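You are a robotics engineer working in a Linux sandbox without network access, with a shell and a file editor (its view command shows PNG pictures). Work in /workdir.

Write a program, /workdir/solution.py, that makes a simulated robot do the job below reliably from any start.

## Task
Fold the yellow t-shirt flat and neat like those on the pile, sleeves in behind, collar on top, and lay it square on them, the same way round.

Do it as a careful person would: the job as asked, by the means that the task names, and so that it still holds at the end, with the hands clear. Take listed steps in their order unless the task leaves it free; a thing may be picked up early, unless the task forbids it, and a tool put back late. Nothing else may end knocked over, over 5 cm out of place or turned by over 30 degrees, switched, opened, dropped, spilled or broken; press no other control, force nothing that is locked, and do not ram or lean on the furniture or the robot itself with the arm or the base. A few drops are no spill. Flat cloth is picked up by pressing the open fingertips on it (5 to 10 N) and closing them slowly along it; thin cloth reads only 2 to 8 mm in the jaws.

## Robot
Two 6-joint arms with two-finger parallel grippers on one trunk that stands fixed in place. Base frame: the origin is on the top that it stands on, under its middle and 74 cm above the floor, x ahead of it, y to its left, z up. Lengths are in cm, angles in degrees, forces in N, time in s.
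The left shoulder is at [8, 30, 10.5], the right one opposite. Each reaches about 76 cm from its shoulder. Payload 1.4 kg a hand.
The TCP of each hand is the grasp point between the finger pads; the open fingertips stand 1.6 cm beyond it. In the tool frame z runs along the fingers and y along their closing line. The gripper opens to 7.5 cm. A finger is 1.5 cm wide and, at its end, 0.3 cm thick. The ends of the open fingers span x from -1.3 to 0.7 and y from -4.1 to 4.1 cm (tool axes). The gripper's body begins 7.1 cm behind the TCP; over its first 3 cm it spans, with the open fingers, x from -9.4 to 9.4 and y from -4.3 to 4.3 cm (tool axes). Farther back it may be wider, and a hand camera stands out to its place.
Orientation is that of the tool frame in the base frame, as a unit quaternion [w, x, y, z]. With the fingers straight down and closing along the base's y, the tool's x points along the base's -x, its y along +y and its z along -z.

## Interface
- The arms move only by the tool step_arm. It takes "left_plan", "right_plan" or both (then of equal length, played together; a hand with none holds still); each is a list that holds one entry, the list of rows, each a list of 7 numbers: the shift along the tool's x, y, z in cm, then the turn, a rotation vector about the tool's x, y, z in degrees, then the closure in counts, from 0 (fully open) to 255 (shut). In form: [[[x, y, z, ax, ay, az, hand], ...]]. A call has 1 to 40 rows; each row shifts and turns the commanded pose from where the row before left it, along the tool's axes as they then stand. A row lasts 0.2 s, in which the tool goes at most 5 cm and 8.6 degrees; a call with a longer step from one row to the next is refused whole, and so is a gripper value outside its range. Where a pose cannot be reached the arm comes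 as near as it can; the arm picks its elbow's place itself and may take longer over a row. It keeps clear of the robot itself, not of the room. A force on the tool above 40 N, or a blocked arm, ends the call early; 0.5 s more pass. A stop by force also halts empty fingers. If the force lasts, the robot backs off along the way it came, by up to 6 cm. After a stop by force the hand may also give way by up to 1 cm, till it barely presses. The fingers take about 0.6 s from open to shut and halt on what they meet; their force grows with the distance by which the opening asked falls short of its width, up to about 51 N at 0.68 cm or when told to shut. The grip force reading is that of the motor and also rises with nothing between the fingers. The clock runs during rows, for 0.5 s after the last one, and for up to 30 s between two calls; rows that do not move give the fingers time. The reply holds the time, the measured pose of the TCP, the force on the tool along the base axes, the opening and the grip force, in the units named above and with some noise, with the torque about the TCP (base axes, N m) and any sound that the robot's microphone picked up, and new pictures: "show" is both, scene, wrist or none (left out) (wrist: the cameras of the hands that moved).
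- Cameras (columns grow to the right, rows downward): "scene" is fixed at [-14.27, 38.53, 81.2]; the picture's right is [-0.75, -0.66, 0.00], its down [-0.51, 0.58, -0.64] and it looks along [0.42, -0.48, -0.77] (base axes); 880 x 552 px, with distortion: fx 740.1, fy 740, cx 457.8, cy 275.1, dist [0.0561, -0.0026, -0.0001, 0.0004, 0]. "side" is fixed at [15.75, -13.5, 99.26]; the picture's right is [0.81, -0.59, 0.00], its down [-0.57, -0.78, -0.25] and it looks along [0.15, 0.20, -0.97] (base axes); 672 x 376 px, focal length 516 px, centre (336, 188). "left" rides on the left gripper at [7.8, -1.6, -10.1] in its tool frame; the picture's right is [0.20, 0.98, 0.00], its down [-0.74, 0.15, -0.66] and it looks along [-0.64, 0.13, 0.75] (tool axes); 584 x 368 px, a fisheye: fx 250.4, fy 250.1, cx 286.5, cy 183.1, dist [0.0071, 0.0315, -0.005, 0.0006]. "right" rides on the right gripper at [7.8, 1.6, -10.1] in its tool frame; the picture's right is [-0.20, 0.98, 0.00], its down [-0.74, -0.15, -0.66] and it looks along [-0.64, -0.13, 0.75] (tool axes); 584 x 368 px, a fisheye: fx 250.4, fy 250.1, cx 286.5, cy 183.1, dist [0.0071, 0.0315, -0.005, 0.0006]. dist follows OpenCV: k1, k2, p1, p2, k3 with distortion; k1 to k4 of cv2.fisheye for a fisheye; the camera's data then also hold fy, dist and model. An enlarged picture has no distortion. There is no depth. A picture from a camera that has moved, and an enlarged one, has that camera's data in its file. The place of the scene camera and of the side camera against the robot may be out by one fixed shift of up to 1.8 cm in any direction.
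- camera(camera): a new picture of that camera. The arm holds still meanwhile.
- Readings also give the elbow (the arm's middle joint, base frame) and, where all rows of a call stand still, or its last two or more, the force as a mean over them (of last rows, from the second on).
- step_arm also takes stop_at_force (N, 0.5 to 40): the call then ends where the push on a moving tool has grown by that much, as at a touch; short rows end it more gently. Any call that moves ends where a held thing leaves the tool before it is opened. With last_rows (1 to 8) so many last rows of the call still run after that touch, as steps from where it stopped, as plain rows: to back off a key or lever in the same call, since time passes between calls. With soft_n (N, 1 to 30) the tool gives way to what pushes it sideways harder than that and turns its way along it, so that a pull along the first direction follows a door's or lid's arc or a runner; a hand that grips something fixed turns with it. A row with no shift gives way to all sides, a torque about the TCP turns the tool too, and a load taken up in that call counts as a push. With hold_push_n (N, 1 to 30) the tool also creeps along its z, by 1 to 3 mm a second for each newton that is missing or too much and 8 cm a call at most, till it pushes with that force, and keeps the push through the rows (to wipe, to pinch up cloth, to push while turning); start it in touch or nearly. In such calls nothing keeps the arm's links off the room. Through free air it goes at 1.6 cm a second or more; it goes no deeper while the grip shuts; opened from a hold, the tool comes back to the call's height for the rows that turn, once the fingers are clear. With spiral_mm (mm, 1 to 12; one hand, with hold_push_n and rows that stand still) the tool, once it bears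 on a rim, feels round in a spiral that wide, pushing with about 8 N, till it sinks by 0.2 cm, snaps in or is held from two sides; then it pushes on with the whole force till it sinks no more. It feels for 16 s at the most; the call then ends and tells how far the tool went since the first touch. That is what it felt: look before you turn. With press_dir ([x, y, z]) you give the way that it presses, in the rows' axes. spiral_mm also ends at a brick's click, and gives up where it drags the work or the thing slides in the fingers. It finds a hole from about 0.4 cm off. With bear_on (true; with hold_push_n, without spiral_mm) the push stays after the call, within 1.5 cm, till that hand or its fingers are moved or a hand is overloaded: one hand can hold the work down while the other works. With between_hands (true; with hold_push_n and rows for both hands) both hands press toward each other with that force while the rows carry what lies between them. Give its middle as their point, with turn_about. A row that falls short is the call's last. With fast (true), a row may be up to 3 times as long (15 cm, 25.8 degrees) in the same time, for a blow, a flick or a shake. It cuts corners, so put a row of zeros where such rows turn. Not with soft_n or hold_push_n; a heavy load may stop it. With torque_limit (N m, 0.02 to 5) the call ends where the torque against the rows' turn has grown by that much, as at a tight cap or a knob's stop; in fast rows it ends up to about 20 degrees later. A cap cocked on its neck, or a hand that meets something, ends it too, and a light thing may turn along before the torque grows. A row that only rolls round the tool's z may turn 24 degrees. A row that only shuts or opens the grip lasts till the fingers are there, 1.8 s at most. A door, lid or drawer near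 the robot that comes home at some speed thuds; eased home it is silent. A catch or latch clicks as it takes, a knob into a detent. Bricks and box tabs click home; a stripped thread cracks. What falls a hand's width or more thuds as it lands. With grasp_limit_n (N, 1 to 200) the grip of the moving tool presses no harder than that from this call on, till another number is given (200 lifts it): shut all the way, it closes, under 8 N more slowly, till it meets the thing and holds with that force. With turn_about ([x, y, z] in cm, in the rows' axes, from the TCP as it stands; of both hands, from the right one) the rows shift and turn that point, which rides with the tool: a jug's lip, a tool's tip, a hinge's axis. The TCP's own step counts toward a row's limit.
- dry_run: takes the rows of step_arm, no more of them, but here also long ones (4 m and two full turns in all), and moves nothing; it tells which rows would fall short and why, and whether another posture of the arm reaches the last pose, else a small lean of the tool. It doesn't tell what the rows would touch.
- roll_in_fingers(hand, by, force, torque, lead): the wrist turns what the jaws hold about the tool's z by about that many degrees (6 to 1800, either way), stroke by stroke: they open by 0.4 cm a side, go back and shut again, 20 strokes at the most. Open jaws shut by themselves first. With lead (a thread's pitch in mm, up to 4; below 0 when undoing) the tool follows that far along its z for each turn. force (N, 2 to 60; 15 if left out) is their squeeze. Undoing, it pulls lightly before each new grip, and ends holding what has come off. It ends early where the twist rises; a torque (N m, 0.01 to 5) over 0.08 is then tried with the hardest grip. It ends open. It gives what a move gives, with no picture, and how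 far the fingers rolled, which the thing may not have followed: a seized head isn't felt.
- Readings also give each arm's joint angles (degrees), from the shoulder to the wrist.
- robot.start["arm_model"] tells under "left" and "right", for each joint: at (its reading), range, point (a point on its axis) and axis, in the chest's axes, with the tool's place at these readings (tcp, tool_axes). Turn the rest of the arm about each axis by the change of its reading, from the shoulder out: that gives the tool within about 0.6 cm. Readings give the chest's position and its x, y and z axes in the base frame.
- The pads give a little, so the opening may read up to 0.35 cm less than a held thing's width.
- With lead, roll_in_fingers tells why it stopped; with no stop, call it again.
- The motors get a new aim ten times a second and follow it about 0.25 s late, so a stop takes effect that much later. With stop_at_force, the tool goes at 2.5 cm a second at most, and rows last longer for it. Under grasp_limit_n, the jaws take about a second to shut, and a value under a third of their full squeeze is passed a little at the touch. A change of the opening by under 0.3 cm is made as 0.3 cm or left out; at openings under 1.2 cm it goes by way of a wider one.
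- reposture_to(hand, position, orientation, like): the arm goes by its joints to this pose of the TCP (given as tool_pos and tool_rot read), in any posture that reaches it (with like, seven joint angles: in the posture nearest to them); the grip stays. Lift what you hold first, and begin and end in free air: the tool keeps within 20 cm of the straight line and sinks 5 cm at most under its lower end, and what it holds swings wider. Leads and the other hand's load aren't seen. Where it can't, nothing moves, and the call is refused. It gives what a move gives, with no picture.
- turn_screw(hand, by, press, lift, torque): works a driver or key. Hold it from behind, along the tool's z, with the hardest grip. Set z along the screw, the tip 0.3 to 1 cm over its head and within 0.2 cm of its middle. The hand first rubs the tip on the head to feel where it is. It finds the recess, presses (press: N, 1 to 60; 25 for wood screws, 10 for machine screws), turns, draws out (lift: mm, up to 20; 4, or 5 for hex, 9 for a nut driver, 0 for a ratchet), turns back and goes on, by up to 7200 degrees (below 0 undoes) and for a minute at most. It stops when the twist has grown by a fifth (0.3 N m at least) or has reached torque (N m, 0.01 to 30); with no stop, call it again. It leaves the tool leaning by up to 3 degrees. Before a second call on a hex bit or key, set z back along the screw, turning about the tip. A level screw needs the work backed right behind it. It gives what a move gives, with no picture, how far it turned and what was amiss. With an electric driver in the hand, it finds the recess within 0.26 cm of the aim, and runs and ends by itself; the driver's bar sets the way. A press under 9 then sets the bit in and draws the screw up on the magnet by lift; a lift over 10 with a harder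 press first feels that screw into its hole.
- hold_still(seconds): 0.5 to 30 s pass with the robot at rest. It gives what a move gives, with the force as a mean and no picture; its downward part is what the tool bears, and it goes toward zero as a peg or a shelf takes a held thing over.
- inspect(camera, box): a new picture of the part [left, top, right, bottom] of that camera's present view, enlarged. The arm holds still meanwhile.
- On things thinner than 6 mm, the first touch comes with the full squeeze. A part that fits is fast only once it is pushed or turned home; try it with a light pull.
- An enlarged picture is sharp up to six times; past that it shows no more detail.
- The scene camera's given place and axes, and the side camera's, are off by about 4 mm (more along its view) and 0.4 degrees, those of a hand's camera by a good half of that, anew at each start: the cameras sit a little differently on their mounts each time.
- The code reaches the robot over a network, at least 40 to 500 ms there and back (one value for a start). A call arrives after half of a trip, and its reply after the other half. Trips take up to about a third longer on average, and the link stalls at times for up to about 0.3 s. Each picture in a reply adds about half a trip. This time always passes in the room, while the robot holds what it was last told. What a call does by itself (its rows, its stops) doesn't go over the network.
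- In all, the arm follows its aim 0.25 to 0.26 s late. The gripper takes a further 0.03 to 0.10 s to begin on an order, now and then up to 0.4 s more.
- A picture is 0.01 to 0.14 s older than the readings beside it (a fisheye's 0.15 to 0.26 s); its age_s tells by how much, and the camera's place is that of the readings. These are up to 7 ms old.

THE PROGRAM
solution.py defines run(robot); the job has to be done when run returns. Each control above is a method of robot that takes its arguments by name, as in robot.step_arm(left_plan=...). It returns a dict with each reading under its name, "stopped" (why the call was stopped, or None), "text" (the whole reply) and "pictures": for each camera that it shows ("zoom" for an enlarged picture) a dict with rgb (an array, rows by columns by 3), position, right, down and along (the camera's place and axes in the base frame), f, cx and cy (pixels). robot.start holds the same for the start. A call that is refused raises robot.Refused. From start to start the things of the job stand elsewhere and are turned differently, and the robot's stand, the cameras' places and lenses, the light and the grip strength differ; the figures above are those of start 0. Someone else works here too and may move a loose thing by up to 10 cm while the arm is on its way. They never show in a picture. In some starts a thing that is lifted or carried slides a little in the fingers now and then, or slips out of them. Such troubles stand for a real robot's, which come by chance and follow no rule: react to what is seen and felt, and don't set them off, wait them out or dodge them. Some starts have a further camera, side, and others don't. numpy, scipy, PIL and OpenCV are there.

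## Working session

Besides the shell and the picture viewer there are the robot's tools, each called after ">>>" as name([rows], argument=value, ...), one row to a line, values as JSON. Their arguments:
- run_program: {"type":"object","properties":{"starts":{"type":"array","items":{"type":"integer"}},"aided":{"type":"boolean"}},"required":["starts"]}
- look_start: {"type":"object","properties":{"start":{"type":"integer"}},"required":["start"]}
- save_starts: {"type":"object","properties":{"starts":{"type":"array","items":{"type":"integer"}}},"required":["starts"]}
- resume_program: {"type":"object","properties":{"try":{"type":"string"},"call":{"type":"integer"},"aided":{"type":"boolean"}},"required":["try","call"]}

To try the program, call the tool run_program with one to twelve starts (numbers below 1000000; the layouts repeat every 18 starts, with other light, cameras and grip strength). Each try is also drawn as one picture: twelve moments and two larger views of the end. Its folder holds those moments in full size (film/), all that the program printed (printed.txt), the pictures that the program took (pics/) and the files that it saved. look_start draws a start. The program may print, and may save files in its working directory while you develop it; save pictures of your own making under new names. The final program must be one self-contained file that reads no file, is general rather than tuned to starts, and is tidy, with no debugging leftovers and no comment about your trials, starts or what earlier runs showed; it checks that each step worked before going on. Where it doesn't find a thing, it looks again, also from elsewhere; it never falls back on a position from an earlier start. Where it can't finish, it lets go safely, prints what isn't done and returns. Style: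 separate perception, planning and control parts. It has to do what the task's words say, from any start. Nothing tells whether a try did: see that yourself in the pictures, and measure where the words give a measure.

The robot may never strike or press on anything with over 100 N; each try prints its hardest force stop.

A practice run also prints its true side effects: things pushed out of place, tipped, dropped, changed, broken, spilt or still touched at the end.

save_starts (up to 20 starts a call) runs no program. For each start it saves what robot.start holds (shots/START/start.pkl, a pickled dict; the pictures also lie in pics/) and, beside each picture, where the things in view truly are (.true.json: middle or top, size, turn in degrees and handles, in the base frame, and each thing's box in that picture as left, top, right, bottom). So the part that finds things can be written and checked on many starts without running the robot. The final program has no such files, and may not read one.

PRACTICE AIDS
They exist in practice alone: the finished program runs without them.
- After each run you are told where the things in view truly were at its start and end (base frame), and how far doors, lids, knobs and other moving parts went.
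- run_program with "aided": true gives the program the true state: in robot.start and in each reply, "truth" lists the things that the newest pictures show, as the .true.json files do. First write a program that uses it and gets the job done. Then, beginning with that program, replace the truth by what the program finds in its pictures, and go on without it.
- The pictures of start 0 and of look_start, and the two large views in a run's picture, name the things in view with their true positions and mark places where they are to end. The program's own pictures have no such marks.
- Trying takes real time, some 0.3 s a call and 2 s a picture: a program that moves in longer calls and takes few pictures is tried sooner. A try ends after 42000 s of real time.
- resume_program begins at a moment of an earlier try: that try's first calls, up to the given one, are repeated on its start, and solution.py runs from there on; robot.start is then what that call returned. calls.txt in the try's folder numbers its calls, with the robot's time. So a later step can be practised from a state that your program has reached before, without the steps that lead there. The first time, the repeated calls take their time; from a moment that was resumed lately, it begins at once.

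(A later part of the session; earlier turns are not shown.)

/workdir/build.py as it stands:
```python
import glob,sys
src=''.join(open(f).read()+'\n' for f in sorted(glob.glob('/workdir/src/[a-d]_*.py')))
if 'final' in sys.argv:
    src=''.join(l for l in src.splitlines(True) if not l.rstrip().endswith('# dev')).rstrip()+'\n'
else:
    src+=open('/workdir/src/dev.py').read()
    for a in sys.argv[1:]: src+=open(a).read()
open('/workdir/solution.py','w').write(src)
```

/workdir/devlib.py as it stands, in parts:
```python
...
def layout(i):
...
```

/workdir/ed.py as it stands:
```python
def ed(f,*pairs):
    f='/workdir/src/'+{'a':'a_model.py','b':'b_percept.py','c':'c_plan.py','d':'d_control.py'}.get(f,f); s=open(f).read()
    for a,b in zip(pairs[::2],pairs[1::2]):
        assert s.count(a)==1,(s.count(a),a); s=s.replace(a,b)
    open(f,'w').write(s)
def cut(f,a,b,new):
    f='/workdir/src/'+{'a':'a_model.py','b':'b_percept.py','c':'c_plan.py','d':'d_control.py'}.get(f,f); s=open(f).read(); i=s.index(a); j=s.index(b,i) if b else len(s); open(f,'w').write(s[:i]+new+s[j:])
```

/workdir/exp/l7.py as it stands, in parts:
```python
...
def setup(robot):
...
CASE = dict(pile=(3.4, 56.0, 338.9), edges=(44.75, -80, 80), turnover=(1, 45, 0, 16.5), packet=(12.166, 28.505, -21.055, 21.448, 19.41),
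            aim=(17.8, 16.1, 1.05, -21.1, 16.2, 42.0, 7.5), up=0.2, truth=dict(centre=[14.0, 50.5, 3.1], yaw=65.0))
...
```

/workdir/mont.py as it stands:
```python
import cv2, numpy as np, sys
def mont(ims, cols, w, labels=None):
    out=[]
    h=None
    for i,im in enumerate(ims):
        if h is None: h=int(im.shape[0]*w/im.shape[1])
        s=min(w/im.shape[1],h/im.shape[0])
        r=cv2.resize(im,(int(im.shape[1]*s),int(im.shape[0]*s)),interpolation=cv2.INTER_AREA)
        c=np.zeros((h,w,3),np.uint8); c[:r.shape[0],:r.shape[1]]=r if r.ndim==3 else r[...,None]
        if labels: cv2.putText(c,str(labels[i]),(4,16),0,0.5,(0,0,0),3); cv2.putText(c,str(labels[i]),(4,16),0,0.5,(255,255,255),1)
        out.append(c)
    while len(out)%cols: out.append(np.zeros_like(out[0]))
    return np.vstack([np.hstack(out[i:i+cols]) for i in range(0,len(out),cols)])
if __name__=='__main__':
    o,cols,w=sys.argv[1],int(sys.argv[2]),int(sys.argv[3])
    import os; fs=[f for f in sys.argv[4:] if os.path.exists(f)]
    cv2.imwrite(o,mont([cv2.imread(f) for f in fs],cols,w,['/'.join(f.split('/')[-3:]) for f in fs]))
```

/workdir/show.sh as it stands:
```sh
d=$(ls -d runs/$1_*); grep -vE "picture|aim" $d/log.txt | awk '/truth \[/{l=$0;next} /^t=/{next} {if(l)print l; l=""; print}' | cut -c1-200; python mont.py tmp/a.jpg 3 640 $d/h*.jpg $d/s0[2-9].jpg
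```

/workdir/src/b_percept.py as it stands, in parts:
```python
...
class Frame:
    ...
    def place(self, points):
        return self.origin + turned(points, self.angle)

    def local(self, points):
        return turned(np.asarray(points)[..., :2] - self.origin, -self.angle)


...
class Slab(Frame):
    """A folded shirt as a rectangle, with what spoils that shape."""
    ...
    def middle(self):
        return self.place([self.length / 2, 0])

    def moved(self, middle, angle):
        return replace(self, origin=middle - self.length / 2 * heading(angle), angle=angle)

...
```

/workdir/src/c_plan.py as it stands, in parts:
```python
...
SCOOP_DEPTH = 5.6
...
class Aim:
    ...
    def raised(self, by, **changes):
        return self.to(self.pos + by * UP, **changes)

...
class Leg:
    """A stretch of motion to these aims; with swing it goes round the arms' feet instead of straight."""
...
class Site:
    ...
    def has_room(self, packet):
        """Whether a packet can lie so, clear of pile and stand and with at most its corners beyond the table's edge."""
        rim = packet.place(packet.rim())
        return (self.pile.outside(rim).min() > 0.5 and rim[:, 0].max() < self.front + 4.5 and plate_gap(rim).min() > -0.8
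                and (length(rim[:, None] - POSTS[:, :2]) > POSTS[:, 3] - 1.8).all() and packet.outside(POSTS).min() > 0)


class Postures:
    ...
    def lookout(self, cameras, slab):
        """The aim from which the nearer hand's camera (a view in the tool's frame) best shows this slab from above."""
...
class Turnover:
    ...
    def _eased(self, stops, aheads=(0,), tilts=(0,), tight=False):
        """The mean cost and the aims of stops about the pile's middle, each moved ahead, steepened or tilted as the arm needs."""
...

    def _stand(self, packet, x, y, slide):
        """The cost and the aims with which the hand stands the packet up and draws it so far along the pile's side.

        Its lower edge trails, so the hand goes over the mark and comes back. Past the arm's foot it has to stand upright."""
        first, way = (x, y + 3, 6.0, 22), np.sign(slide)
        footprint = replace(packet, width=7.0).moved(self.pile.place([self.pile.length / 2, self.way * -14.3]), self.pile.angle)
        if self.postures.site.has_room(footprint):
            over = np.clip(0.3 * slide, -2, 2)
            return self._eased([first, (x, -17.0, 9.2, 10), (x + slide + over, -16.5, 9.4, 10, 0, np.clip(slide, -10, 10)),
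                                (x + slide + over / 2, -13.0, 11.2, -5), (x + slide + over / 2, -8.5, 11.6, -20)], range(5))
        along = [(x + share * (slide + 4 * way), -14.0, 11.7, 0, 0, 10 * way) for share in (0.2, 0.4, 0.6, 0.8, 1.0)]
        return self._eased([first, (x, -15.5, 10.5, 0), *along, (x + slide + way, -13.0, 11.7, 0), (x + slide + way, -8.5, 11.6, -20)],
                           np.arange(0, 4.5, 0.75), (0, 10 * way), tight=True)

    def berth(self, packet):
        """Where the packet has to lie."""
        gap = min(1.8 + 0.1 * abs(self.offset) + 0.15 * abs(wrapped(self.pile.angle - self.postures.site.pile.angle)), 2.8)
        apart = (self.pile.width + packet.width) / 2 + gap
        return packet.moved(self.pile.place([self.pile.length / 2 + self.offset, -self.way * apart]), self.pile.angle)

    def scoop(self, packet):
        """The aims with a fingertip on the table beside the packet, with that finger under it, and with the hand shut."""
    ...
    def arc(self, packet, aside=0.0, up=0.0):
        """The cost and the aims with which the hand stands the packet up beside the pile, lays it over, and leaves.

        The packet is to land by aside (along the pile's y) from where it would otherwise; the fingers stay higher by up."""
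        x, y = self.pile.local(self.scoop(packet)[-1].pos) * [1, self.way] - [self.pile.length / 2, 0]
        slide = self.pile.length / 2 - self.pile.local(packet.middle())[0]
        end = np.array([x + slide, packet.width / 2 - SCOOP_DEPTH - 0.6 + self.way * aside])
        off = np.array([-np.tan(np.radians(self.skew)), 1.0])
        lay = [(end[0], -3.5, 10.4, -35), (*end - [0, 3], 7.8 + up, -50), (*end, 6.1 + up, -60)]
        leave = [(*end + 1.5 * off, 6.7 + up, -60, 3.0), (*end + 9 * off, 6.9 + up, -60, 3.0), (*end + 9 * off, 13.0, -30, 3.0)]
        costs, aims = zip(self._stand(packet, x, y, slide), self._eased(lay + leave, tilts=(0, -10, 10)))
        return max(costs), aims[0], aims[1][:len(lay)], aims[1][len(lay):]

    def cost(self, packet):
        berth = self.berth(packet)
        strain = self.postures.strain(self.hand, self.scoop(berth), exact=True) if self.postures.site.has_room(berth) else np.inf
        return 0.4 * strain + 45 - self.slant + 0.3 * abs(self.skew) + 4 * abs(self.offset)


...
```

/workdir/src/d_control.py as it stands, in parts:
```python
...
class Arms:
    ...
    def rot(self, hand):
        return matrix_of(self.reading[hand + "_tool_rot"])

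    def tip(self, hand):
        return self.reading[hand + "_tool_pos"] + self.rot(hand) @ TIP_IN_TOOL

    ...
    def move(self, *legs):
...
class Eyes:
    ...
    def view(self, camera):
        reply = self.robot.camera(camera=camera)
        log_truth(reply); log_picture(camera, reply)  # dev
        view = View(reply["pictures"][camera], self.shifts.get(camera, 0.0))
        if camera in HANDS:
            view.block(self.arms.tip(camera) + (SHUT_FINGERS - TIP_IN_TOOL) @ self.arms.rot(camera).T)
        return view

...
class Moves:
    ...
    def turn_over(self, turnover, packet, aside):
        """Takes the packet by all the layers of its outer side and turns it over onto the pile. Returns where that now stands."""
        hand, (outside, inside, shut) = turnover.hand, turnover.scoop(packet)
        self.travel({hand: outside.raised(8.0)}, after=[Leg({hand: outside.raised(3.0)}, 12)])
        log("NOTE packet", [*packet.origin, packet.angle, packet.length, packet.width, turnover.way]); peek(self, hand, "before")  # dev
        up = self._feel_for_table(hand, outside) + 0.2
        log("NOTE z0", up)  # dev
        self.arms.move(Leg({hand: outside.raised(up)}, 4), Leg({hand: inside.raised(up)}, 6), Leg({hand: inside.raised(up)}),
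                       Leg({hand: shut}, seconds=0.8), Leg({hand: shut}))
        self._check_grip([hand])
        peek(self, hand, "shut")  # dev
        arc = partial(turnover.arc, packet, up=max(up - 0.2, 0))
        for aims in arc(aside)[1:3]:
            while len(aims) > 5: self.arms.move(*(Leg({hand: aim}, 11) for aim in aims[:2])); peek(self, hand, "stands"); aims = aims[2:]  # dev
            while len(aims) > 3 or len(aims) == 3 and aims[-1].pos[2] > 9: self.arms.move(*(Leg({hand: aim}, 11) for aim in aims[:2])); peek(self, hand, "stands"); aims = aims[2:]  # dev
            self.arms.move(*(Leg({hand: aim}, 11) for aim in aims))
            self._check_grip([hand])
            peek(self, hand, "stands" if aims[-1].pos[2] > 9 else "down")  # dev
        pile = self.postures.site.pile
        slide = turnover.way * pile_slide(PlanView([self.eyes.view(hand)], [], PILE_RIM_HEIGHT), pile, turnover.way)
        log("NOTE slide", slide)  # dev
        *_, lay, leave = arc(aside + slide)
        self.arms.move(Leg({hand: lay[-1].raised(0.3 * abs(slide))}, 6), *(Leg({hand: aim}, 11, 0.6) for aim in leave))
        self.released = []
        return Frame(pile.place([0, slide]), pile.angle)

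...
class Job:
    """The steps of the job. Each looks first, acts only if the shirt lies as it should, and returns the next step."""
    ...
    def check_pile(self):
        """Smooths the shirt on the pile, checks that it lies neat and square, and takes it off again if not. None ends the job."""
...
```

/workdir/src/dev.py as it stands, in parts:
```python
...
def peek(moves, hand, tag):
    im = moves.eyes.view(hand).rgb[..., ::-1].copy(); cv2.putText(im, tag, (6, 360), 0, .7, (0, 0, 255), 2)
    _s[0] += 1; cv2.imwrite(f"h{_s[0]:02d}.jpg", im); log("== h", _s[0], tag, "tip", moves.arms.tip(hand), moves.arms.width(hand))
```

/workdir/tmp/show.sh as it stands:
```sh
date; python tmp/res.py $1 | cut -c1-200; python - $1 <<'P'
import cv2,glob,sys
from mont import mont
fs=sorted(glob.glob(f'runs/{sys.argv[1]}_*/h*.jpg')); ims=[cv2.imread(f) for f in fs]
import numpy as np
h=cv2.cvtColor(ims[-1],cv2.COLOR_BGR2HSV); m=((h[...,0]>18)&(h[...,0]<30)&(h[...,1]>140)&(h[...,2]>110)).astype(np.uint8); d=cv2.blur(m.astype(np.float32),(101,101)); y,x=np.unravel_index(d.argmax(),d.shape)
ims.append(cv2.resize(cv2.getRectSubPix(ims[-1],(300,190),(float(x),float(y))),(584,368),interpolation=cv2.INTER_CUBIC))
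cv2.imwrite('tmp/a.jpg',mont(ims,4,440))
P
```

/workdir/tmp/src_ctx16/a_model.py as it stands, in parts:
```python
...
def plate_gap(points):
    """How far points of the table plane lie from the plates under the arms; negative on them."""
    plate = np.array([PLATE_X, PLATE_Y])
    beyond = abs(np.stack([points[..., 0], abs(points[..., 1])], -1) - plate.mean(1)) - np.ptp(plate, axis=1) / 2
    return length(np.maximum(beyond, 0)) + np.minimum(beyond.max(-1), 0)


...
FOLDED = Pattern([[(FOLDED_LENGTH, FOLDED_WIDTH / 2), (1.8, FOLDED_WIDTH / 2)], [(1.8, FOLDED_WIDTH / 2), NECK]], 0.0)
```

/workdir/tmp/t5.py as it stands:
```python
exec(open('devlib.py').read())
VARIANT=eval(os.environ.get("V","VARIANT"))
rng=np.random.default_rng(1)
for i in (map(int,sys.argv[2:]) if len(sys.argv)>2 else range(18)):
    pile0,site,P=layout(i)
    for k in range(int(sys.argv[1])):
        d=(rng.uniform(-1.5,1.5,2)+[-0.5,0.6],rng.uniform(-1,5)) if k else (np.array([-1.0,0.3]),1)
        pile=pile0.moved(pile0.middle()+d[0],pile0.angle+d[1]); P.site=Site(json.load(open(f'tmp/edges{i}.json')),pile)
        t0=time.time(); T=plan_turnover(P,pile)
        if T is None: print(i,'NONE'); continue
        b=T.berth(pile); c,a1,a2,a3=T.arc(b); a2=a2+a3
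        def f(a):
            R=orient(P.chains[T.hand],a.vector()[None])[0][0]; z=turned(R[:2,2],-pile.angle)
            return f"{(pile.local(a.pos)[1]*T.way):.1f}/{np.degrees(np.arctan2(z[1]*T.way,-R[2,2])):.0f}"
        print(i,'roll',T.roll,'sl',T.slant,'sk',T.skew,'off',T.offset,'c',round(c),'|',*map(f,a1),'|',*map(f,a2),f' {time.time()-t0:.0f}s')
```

View /workdir/tmp/a.jpg

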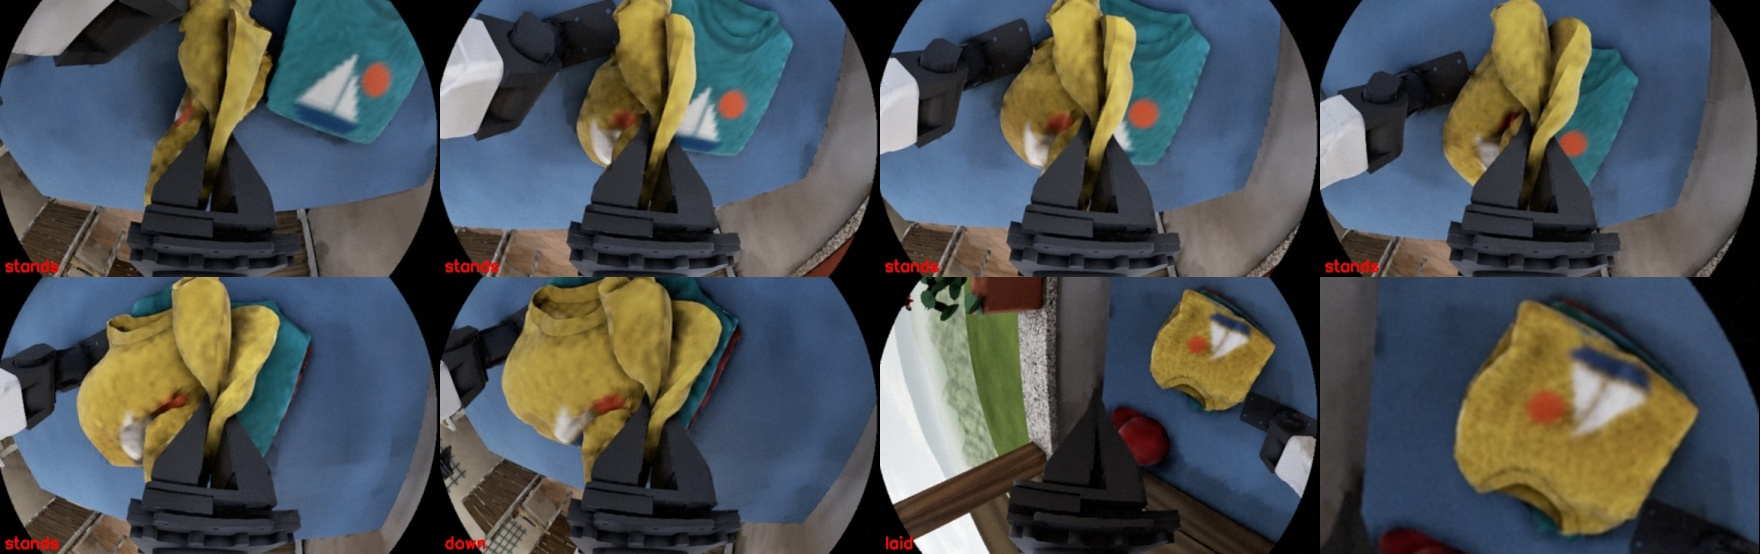

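```bash
cd /workdir && cat > tmp/e.py <<'E'
from ed import *
cut('c','    def _stand(','    def berth(','''    def _rise(self, packet, x, y, end):
        """The cost and the aims with which the hand stands the packet up, draws it along the pile's side and leans it over the edge.

        Its lower edge trails, so the hand goes over the mark and comes back. Past the arm's foot that edge has to hang close by the pile."""
        first, slide, on = (x, y + 3, 6.0, 22), end - x, np.sign(end - x)
        footprint = replace(packet, width=7.0).moved(self.pile.place([self.pile.length / 2, self.way * -14.3]), self.pile.angle)
        if abs(slide) < 9 or self.postures.site.has_room(footprint):
            over = np.clip(0.3 * slide, -2, 2)
            return self._eased([first, (x, -17.0, 9.2, 10), (end + over, -16.5, 9.4, 10, 0, np.clip(slide, -10, 10)),
                                (end + over / 2, -13.0, 11.2, -5), (end + over / 2, -8.5, 11.6, -20), (end, -3.5, 10.4, -35)], range(5), (0, -10, 10))
        past = [(-0.8 * abs(slide), -13.5, 10.6, 0, 5), (-6, -12.0, 11.0, -5, 10), (-4, -8.5, 12.3, -20, 10),
                (-2, -4.5, 12.7, -30, 10), (3, -4.5, 12.7, -30, 15), (2, -2.5, 10.0, -35, 15)]
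        return self._eased([first, (x, -15.5, 10.0, 5)] + [(end + on * over, *stop, 0, on * tilt) for over, *stop, tilt in past],
                           np.arange(0, 4.5, 0.75), (0, 10 * on), tight=True)

''')
cut('c','        slide = self.pile.length / 2 - self','    def cost(','''        end = np.array([x + self.pile.length / 2 - self.pile.local(packet.middle())[0], packet.width / 2 - SCOOP_DEPTH - 0.6 + self.way * aside])
        end[1] += np.clip(3 - plate_gap(self.postures.site.pile.place(FOLDED.points)).min(), 0, 1) * 0 + 1
        off = np.array([-np.tan(np.radians(self.skew)), 1.0])
        lay = [(*end - [0, 3], 7.8 + up, -50), (*end, 6.1 + up, -60)]
        leave = [(*end + 1.5 * off, 6.7 + up, -60, 3.0), (*end + 9 * off, 6.9 + up, -60, 3.0), (*end + 9 * off, 13.0, -30, 3.0)]
        costs, aims = zip(self._rise(packet, x, y, end[0]), self._eased(lay + leave, tilts=(0, -10, 10)))
        return max(costs), aims[0], aims[1][:len(lay)], aims[1][len(lay):]

''')
E
PYTHONPATH=. python tmp/e.py; cat > tmp/t.py <<'E'
exec(open('devlib.py').read())
for i in range(18):
    pile,site,P=layout(i); print(i, plate_gap(pile.place(FOLDED.points)).min().round(1), end='; ')
print(plate_gap(Slab(np.array([3.4,56.]),338.9).place(FOLDED.points)).min())
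E
python build.py; python tmp/t.py; grep -h "^site" runs/04[3-6]_start{115,133,151,169,187,205,223,241,259,277,313,331}/log.txt 2>/dev/null | cut -c40-130
```

```text
0 5.0; 1 7.8; 2 8.6; 3 8.7; 4 7.0; 5 8.1; 6 5.3; 7 2.0; 8 11.0; 9 5.4; 10 4.1; 11 5.4; 12 6.6; 13 7.9; 14 2.7; 15 4.4; 16 6.8; 17 8.4; 3.25137334410683
64(32.0)) Slab(origin=array([ 3.6, 56.1]), angle=np.float64(338.6674729988293), length=22.9
64(32.0)) Slab(origin=array([ 3.3, 56.3]), angle=np.float64(338.70102333593286), length=22.
4(32.0)) Slab(origin=array([ 4. , 56.5]), angle=np.float64(338.24762856751687), length=22.9
4(31.75)) Slab(origin=array([ 3.4, 55.6]), angle=np.float64(338.93446367397047), length=22.
4(32.0)) Slab(origin=array([ 3.2, 55.4]), angle=np.float64(339.86820307344084), length=22.9
4(32.0)) Slab(origin=array([ 4. , 56.2]), angle=np.float64(338.24147999412673), length=22.9
4(32.0)) Slab(origin=array([ 3.4, 55.9]), angle=np.float64(339.17801185510933), length=22.9
64(32.0)) Slab(origin=array([ 3.7, 56. ]), angle=np.float64(338.2119122485092), length=22.9
64(32.0)) Slab(origin=array([ 3.4, 56. ]), angle=np.float64(338.89916019593437), length=22.
4(31.75)) Slab(origin=array([ 3.3, 55.6]), angle=np.float64(339.1237605187615), length=22.9
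64(32.0)) Slab(origin=array([ 3.3, 55.9]), angle=np.float64(339.25153750321965), length=22.
```

```bash
cd /workdir && cat > tmp/e.py <<'E'
from ed import *
ed('c','''        end = np.array([x + self.pile.length / 2 - self.pile.local(packet.middle())[0], packet.width / 2 - SCOOP_DEPTH - 0.6 + self.way * aside])
        end[1] += np.clip(3 - plate_gap(self.postures.site.pile.place(FOLDED.points)).min(), 0, 1) * 0 + 1
''','''        end = np.array([x + self.pile.length / 2 - self.pile.local(packet.middle())[0],
                        packet.width / 2 - SCOOP_DEPTH + self.way * aside + (0.4 if self._passes_foot() else -0.6)])
''','''        footprint = replace(packet, width=7.0).moved(self.pile.place([self.pile.length / 2, self.way * -14.3]), self.pile.angle)
        if abs(slide) < 9 or self.postures.site.has_room(footprint):
''','''        if not self._passes_foot():
''','''    def _rise(self, packet, x, y, end):''','''    def _passes_foot(self):
        """Whether the arm's foot leaves the packet no room to stand beside the pile."""
        site = self.postures.site
        return not site.has_room(replace(site.pile, origin=site.pile.place([0, self.way * -14.3]), width=7.0))

    def _rise(self, x, y, end):''','self._rise(packet, x, y, end[0])','self._rise(x, y, end[0])')
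E
PYTHONPATH=. python tmp/e.py; python build.py; sed -i '/^VARIANT/d; s/plan_turnover(P,pile)/plan_turnover(P,*eval(os.environ.get("V","0,0")))/; s/print(i,.roll./print(i,"N" if T._passes_foot() else " ","roll"/' tmp/t5.py; timeout 570 python tmp/t5.py 3 | cut -c1-190
```

```text
0   roll 1 sl 45 sk 0 off 0.0 c 6 | -21.5/47 -17.0/-10 -16.5/-10 -13.0/-5 -8.5/-10 -3.5/-10 | 0.3/-18 3.3/-19 4.8/-15 12.3/-5 12.3/5  12s
0   roll 1 sl 45 sk 0 off 0.0 c 6 | -21.5/67 -17.0/-5 -16.5/0 -13.0/-5 -8.5/-10 -3.5/-10 | 0.3/-15 3.2/-15 4.8/-14 12.3/-5 12.3/5  11s
0   roll 1 sl 45 sk 0 off 0.0 c 6 | -21.5/27 -17.0/5 -16.5/10 -13.0/-5 -8.5/-10 -3.5/-10 | 0.3/-18 3.3/-18 4.8/-15 12.2/-5 12.2/5  11s
1   roll 1 sl 40 sk 30 off 0.0 c 1 | -21.6/22 -17.0/10 -16.5/10 -13.0/-5 -8.5/-20 -3.5/-35 | 0.2/-50 3.2/-60 4.7/-60 12.3/-44 12.3/-25  12s
1   roll 1 sl 45 sk 40 off 0.0 c 1 | -21.6/22 -17.0/10 -16.5/10 -13.0/-5 -8.5/-20 -3.5/-35 | 0.2/-60 3.2/-60 4.7/-60 12.2/-50 12.2/-30  11s
1   roll 1 sl 40 sk 30 off 0.0 c 1 | -21.6/22 -17.0/10 -16.5/10 -13.0/-5 -8.5/-20 -3.5/-35 | 0.2/-50 3.2/-60 4.8/-60 12.3/-40 12.3/-25  11s
2   roll 1 sl 45 sk -10 off 6.0 c 7 | -22.1/67 -17.0/10 -16.5/5 -13.0/-4 -8.5/-0 -3.5/-5 | 0.3/-10 3.3/-10 4.8/-7 12.2/1 12.2/10  10s
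2   roll 1 sl 45 sk -10 off 6.0 c 10 | -22.1/2 -17.0/10 -16.5/10 -13.0/-5 -8.5/0 -3.5/-5 | 0.2/-9 3.2/-9 4.7/-5 12.2/0 12.2/15  10s
2   roll 1 sl 45 sk -10 off 4.5 c 7 | -22.0/67 -17.0/10 -16.5/-0 -13.0/-0 -8.5/-0 -3.5/-5 | 0.2/-10 3.2/-10 4.8/-9 12.3/1 12.3/10  10s
3   roll 1 sl 45 sk 30 off 0.0 c 2 | -21.5/22 -17.0/10 -16.5/10 -13.0/-5 -8.5/-20 -3.5/-35 | 0.3/-50 3.3/-55 4.8/-50 12.3/-34 12.3/-20  10s
3   roll 1 sl 45 sk 20 off 0.0 c 2 | -21.6/22 -17.0/10 -16.5/10 -13.0/-5 -8.5/-20 -3.5/-35 | 0.3/-50 3.2/-45 4.8/-44 12.3/-29 12.3/-15  9s
3   roll 1 sl 45 sk 20 off -1.5 c 2 | -21.7/22 -17.0/10 -16.5/10 -13.0/-5 -8.5/-20 -3.5/-35 | 0.2/-50 3.2/-49 4.7/-44 12.2/-30 12.2/-15  10s
4   roll 1 sl 45 sk 0 off 4.5 c 6 | -22.0/22 -17.0/10 -13.5/-10 -13.0/-5 -8.5/-10 -3.5/-10 | 0.2/-19 3.2/-20 4.7/-17 12.2/-9 12.2/5  10s
4   roll 1 sl 45 sk 0 off 1.5 c 6 | -21.7/37 -17.0/-10 -16.5/-10 -13.0/-5 -8.5/-10 -3.5/-10 | 0.3/-18 3.2/-17 4.8/-15 12.2/-5 12.2/5  10s
4   roll 1 sl 45 sk 0 off 3.0 c 6 | -21.9/22 -17.0/10 -16.5/15 -13.0/-15 -8.5/-10 -3.5/-15 | 0.2/-20 3.2/-20 4.7/-19 12.2/-10 12.2/5  10s
5   roll 1 sl 45 sk -10 off 9.0 c 7 | -22.5/62 -17.0/10 -14.5/10 -13.0/0 -8.5/-5 -3.5/-5 | 0.2/-12 3.2/-12 4.7/-10 12.3/0 12.3/10  10s
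5 N roll 1 sl 45 sk -10 off 7.5 c 7 | -22.3/57 -15.5/5 -13.5/-0 -12.0/10 -8.5/10 -4.5/10 -4.5/5 -2.5/0 | 1.2/-10 4.3/-10 5.7/-9 13.2/0 13.2/10  10s
5   roll 1 sl 45 sk -10 off 6.0 c 7 | -22.1/67 -17.0/10 -16.5/0 -13.0/0 -8.5/0 -3.5/-5 | 0.2/-10 3.2/-10 4.7/-9 12.2/1 12.2/10  10s
6   roll 1 sl 45 sk 10 off 0.0 c 4 | -21.6/22 -17.0/10 -16.5/10 -13.0/-5 -8.5/-20 -3.5/-30 | 0.2/-34 3.2/-33 4.7/-29 12.2/-19 12.2/-5  10s
6   roll 1 sl 45 sk 10 off 0.0 c 4 | -21.5/22 -17.0/10 -16.5/10 -13.0/-5 -8.5/-20 -3.5/-30 | 0.3/-34 3.2/-33 4.8/-29 12.2/-19 12.2/-5  10s
6   roll 1 sl 45 sk 20 off 0.0 c 3 | -21.5/22 -17.0/10 -16.5/10 -13.0/-5 -8.5/-20 -3.5/-35 | 0.2/-44 3.2/-40 4.7/-39 12.2/-25 12.2/-10  10s
7 N roll 1 sl 45 sk 0 off 19.5 c 6 | -22.5/27 -15.5/-5 -13.5/-5 -12.0/9 -8.5/10 -4.5/0 -4.5/0 -2.5/-10 | 1.3/-17 4.3/-20 5.7/-17 13.3/-10 13.3/0  10s
7 N roll 1 sl 45 sk 0 off 16.5 c 6 | -22.5/32 -15.5/-10 -13.5/-5 -12.0/3 -8.5/10 -4.5/0 -4.5/0 -2.5/-10 | 1.3/-17 4.2/-20 5.7/-17 13.2/-10 13.2/0  10s
7 N roll 1 sl 45 sk 0 off 18.0 c 6 | -22.5/32 -15.5/0 -13.5/-5 -12.0/4 -8.5/5 -4.5/-0 -4.5/0 -2.5/-10 | 1.3/-17 4.3/-19 5.8/-17 13.3/-10 13.3/0  10s
8   roll 1 sl 45 sk 30 off 0.0 c 1 | -21.6/22 -17.0/10 -16.5/10 -13.0/-5 -8.5/-20 -3.5/-35 | 0.2/-50 3.2/-60 4.7/-55 12.2/-39 12.2/-25  10s
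8   roll 1 sl 45 sk 30 off 0.0 c 1 | -21.5/22 -17.0/10 -16.5/10 -13.0/-5 -8.5/-20 -3.5/-35 | 0.2/-50 3.3/-60 4.8/-55 12.3/-39 12.3/-25  10s
8   roll 1 sl 45 sk 30 off 0.0 c 0 | -21.6/22 -17.0/10 -16.5/10 -13.0/-5 -8.5/-20 -3.5/-35 | 0.2/-50 3.2/-60 4.7/-60 12.2/-44 12.2/-30  10s
9 N roll -1 sl 45 sk 0 off -18.0 c 6 | -22.6/62 -15.5/5 -13.5/0 -12.0/0 -8.5/0 -4.5/0 -4.5/-5 -2.5/-10 | 1.2/-15 4.2/-17 5.7/-15 13.3/-7 13.3/5  11s
9 N roll -1 sl 45 sk 0 off -21.0 c 7 | -22.6/62 -15.5/5 -13.5/0 -12.0/-0 -8.5/-0 -4.5/-0 -4.5/-5 -2.5/-10 | 1.3/-15 4.2/-17 5.8/-14 13.3/-5 13.3/5  11s
9 N roll -1 sl 45 sk 0 off -16.5 c 6 | -22.6/47 -15.5/0 -13.5/0 -12.0/5 -8.5/5 -4.5/0 -4.5/0 -2.5/-10 | 1.2/-17 4.2/-19 5.8/-15 13.2/-9 13.2/5  11s
10   roll 1 sl 45 sk 10 off 0.0 c 4 | -21.6/22 -17.0/10 -16.5/10 -13.0/-5 -8.5/-20 -3.5/-30 | 0.2/-33 3.2/-33 4.7/-30 12.2/-20 12.2/-5  10s
10   roll 1 sl 45 sk 20 off 0.0 c 3 | -21.6/22 -17.0/10 -16.5/10 -13.0/10 -8.5/-20 -3.5/-35 | 0.2/-44 3.2/-43 4.7/-39 12.2/-25 12.2/-10  11s
10   roll 1 sl 45 sk 10 off 0.0 c 4 | -21.6/22 -17.0/10 -16.5/10 -13.0/-5 -8.5/-20 -3.5/-25 | 0.3/-33 3.3/-30 4.8/-28 12.3/-19 12.3/-5  11s
11   roll 1 sl 35 sk 20 off 0.0 c 2 | -21.6/22 -17.0/10 -16.5/10 -13.0/-5 -8.5/-15 -3.5/-35 | 0.2/-50 3.2/-60 4.7/-54 12.3/-38 12.3/-20  11s
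11   roll 1 sl 35 sk 20 off 0.0 c 2 | -21.5/22 -17.0/10 -16.5/10 -13.0/-5 -8.5/-15 -3.5/-35 | 0.3/-50 3.2/-60 4.7/-54 12.2/-38 12.2/-20  11s
11   roll 1 sl 35 sk 20 off 0.0 c 1 | -21.6/22 -17.0/10 -16.5/10 -13.0/-5 -8.5/-20 -3.5/-10 | 0.2/-50 3.2/-60 4.8/-55 12.2/-40 12.2/-20  11s
12   roll 1 sl 45 sk 0 off 1.5 c 6 | -21.7/67 -17.0/5 -16.5/0 -13.0/-5 -8.5/-10 -3.5/-10 | 0.2/-14 3.2/-15 4.7/-12 12.2/-4 12.2/6  11s
12   roll 1 sl 45 sk 0 off 0.0 c 7 | -21.5/62 -17.0/5 -16.5/10 -13.0/-5 -8.5/-10 -3.5/-10 | 0.3/-14 3.2/-15 4.7/-10 12.3/-4 12.3/10  10s
12   roll 1 sl 45 sk 0 off 1.5 c 7 | -21.7/67 -17.0/10 -16.5/5 -13.0/-5 -8.5/-10 -3.5/-10 | 0.2/-14 3.2/-15 4.8/-10 12.2/-4 12.2/10  10s
13   roll 1 sl 30 sk 30 off 0.0 c 4 | -21.6/22 -17.0/10 -16.5/10 -13.0/-5 -8.5/-20 -3.5/-35 | 0.2/-50 3.2/-80 4.7/-70 12.3/-55 12.3/-30  11s
13   roll 1 sl 30 sk 30 off 0.0 c 0 | -21.5/22 -17.0/10 -16.5/10 -13.0/-5 -8.5/-20 -3.5/-35 | 0.3/-50 3.3/-60 4.8/-60 12.2/-61 12.2/-30  11s
13   roll 1 sl 30 sk 30 off 0.0 c 2 | -21.5/22 -17.0/10 -16.5/10 -13.0/-5 -8.5/-20 -3.5/-35 | 0.2/-50 3.3/-65 4.7/-60 12.3/-55 12.3/-30  10s
14   roll 1 sl 45 sk 10 off 0.0 c 4 | -21.6/22 -17.0/25 -16.5/35 -13.0/-10 -8.5/-20 -3.5/-25 | 0.3/-29 3.3/-30 4.8/-28 12.3/-18 12.3/-5  10s
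14   roll 1 sl 45 sk 10 off 0.0 c 4 | -21.5/22 -17.0/10 -16.5/10 -13.0/-5 -8.5/-20 -3.5/-30 | 0.2/-34 3.2/-34 4.7/-30 12.2/-20 12.2/-5  10s
14   roll 1 sl 45 sk 10 off 0.0 c 4 | -21.5/22 -17.0/35 -16.5/40 -13.0/-15 -8.5/-20 -3.5/-25 | 0.3/-29 3.3/-30 4.8/-25 12.3/-17 12.3/-5  10s
15   roll 1 sl 45 sk 10 off 0.0 c 4 | -21.5/22 -17.0/10 -16.5/10 -13.0/-5 -8.5/-20 -3.5/-25 | 0.2/-33 3.2/-30 4.7/-28 12.2/-19 12.2/-5  10s
15   roll 1 sl 45 sk 10 off 0.0 c 4 | -21.6/22 -17.0/10 -16.5/10 -13.0/-5 -8.5/-20 -3.5/-30 | 0.2/-34 3.2/-33 4.7/-29 12.2/-19 12.2/-5  10s
15   roll 1 sl 45 sk 10 off 0.0 c 4 | -21.5/22 -17.0/10 -16.5/10 -13.0/-5 -8.5/-20 -3.5/-25 | 0.3/-33 3.3/-33 4.8/-29 12.2/-19 12.2/-5  10s
16   roll 1 sl 40 sk 20 off 0.0 c 2 | -21.5/22 -17.0/10 -16.5/10 -13.0/-5 -8.5/-20 -3.5/-35 | 0.2/-50 3.2/-49 4.7/-44 12.2/-30 12.2/-15  10s
16   roll 1 sl 40 sk 20 off 0.0 c 2 | -21.5/22 -17.0/10 -16.5/10 -13.0/-5 -8.5/-20 -3.5/-35 | 0.3/-49 3.3/-48 4.8/-43 12.3/-30 12.3/-15  10s
16   roll 1 sl 45 sk 30 off 0.0 c 2 | -21.6/22 -17.0/10 -16.5/10 -13.0/-5 -8.5/-20 -3.5/-35 | 0.2/-50 3.2/-55 4.7/-50 12.3/-34 12.3/-20  10s
17   roll 1 sl 45 sk 30 off 0.0 c 2 | -21.6/22 -17.0/10 -16.5/10 -13.0/-5 -8.5/-20 -3.5/-35 | 0.2/-50 3.3/-49 4.8/-44 12.2/-29 12.2/-15  9s
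17   roll 1 sl 45 sk 30 off 0.0 c 2 | -21.6/22 -17.0/10 -16.5/10 -13.0/-5 -8.5/-20 -3.5/-35 | 0.2/-50 3.2/-50 4.7/-45 12.2/-30 12.2/-20  9s
17   roll 1 sl 45 sk 30 off 0.0 c 2 | -21.6/22 -17.0/10 -16.5/10 -13.0/-5 -8.5/-20 -3.5/-35 | 0.3/-50 3.3/-45 4.8/-40 12.2/-28 12.2/-15  9s
```

```bash
cd /workdir && cat > tmp/e.py <<'E'
from ed import *
ed('c','[(-0.8 * abs(slide), -13.5, 10.6, 0, 5),','[(-15, -13.5, 10.6, 0, 5),',
'''        return self._eased([first, (x, -15.5, 10.0, 5)] + [(end + on * over, *stop, 0, on * tilt) for over, *stop, tilt in past],
                           np.arange(0, 4.5, 0.75), (0, 10 * on), tight=True)
''','''        stops = [(end + on * max(over, -0.8 * abs(slide)), *stop, 0, on * tilt) for over, *stop, tilt in past]
        return self._eased([first, (x, -15.5, 10.0, 5), *stops], np.arange(0, 4.5, 0.75), (0, 10 * on), tight=True)
''')
cut('d','            while len(aims) > 5:','            self.arms.move(*(Leg({hand: aim}, 11) for aim in aims))\n','''            while len(aims) > 2 and turnover._passes_foot(): self.arms.move(*(Leg({hand: aim}, 11) for aim in aims[:3])); peek(self, hand, "stands"); aims = aims[3:]  # dev
''')
E
PYTHONPATH=. python tmp/e.py; cat > exp/v.py <<'E'
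def run(robot):
    arms, eyes, postures, moves, T, packet, hand, pile = setup(robot)
    outside, inside, shut = T.scoop(packet); up = CASE["up"]
    arms.move(Leg({hand: outside.raised(up)}, 4), Leg({hand: inside.raised(up)}, 6), Leg({hand: inside.raised(up)}), Leg({hand: shut}, seconds=0.8), Leg({hand: shut}))
    _, rise, lay, leave = T.arc(packet)
    for aims in (rise[:4], rise[4:7], rise[7:] + lay):
        arms.move(*(Leg({hand: aim}, 11) for aim in aims)); peek(moves, hand, "stands")
    arms.move(*(Leg({hand: aim}, 11, 0.6) for aim in leave))
    job = Job.__new__(Job); job.arms, job.eyes, job.postures, job.moves, job.edges, job.pile = arms, eyes, postures, moves, CASE["edges"], pile
    job.lookout = postures.lookout({hand: eyes.view(hand).moved(arms.tip(hand), arms.rot(hand).T, 0.0)}, pile)
    job.correction = np.array([-3.9, -2.6, 0.5, -2.6, 2.2, 1.5]); job.repeats = job.fetches = job.steps_left = 0
    try:
        while job.check_pile(): job.repeats += 1
    except Unfinished as e: print(e)
E
python build.py exp/l7.py exp/v.py
```

```text
(no output)
```

>>> resume_program(try="046_start277", call=126, aided=true)

```text
start 277: the program ran to its end; ended at 260 s after 17 calls; force stops 0; side effects: none; picture: runs/051_start277/film.png
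truly, at the start (base frame, cm): yellow t-shirt middle [19.2, 14.5, 3.6], its own corners (two of the hem, then the upper outer ends) [[19.7, 15.4, 2.4], [19.1, 16.0, 0.1], [17.9, 9.9, 0.1], [15.8, 24.2, 0.1]], the middle of its top edge [12.2, 15.0, 0.5], 18% lying open; folded teal t-shirt middle [14.0, 50.5, 3.1], turned 65.0 degrees; folded red t-shirt middle [14.6, 50.7, 1.0], turned 63.0 degrees
truly, at the end (base frame, cm): yellow t-shirt middle [15.9, 50.3, 5.4], its own corners (two of the hem, then the upper outer ends) [[5.7, 47.4, 4.8], [7.9, 56.6, 5.1], [12.7, 48.5, 4.6], [12.7, 52.8, 5.8]], the middle of its top edge [5.5, 51.5, 4.5], 29% lying open; folded teal t-shirt middle [13.8, 50.8, 3.1], turned 63.0 degrees; folded red t-shirt middle [14.6, 50.7, 1.0], turned 63.0 degrees; sun cap middle [-13.0, 64.0, 4.7], turned 160.0 degrees
the shirt lies on the pile, but not neat and square
```

```bash
cd /workdir && bash tmp/show.sh 051
```

```text
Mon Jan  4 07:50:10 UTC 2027
## runs/051_start277 the shirt lies on the pile, but not neat and square
   stands [ 17.7 -10.1  11.1] 0.81 [ 13.2 -12.7   2. ] [ 11.4 -11.    8.9] [19.1 -9.9  3.5] [ 16.8 -11.1   7.9] [ 11.9 -11.7   3.9]
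   PILE [-0.3  0.2] -2.0
   stands [ 7.8 -3.3 12.5] 0.81 [ 6.4 -9.6  3.5] [ 2.5 -6.1 10.5] [10.6 -6.2  5.9] [ 7.9 -5.5  9.5] [ 4.4 -9.2  6.3]
   stands [9.6 5.4 6.1] 0.81 [ 5.4 -6.1  4.9] [3.4 2.6 5. ] [11.1 -2.4  4.6] [9.2 1.5 5.7] [ 4.  -3.2  4.9]
   TRUE edges [ 2.1 -1.3  2.5  1.7] centre [2.1 0.4] neck [ 4.  -3.5] hem [ 5.9 -6.7] [3.6 2.4] top 8.5
   NOTE edges [ 0.4 -2.3  2.3  2.6] creases 12.5625 flaw 1.44
   TRUE edges [ 2.1 -1.4  2.3  1.8] centre [2.1 0.5] neck [ 3.7 -3.1] hem [ 5.8 -6.7] [3.6 2.5] top 7.8
   NOTE edges [ 0.1 -2.3  2.   2.8] creases 3.0625 flaw 1.16
```

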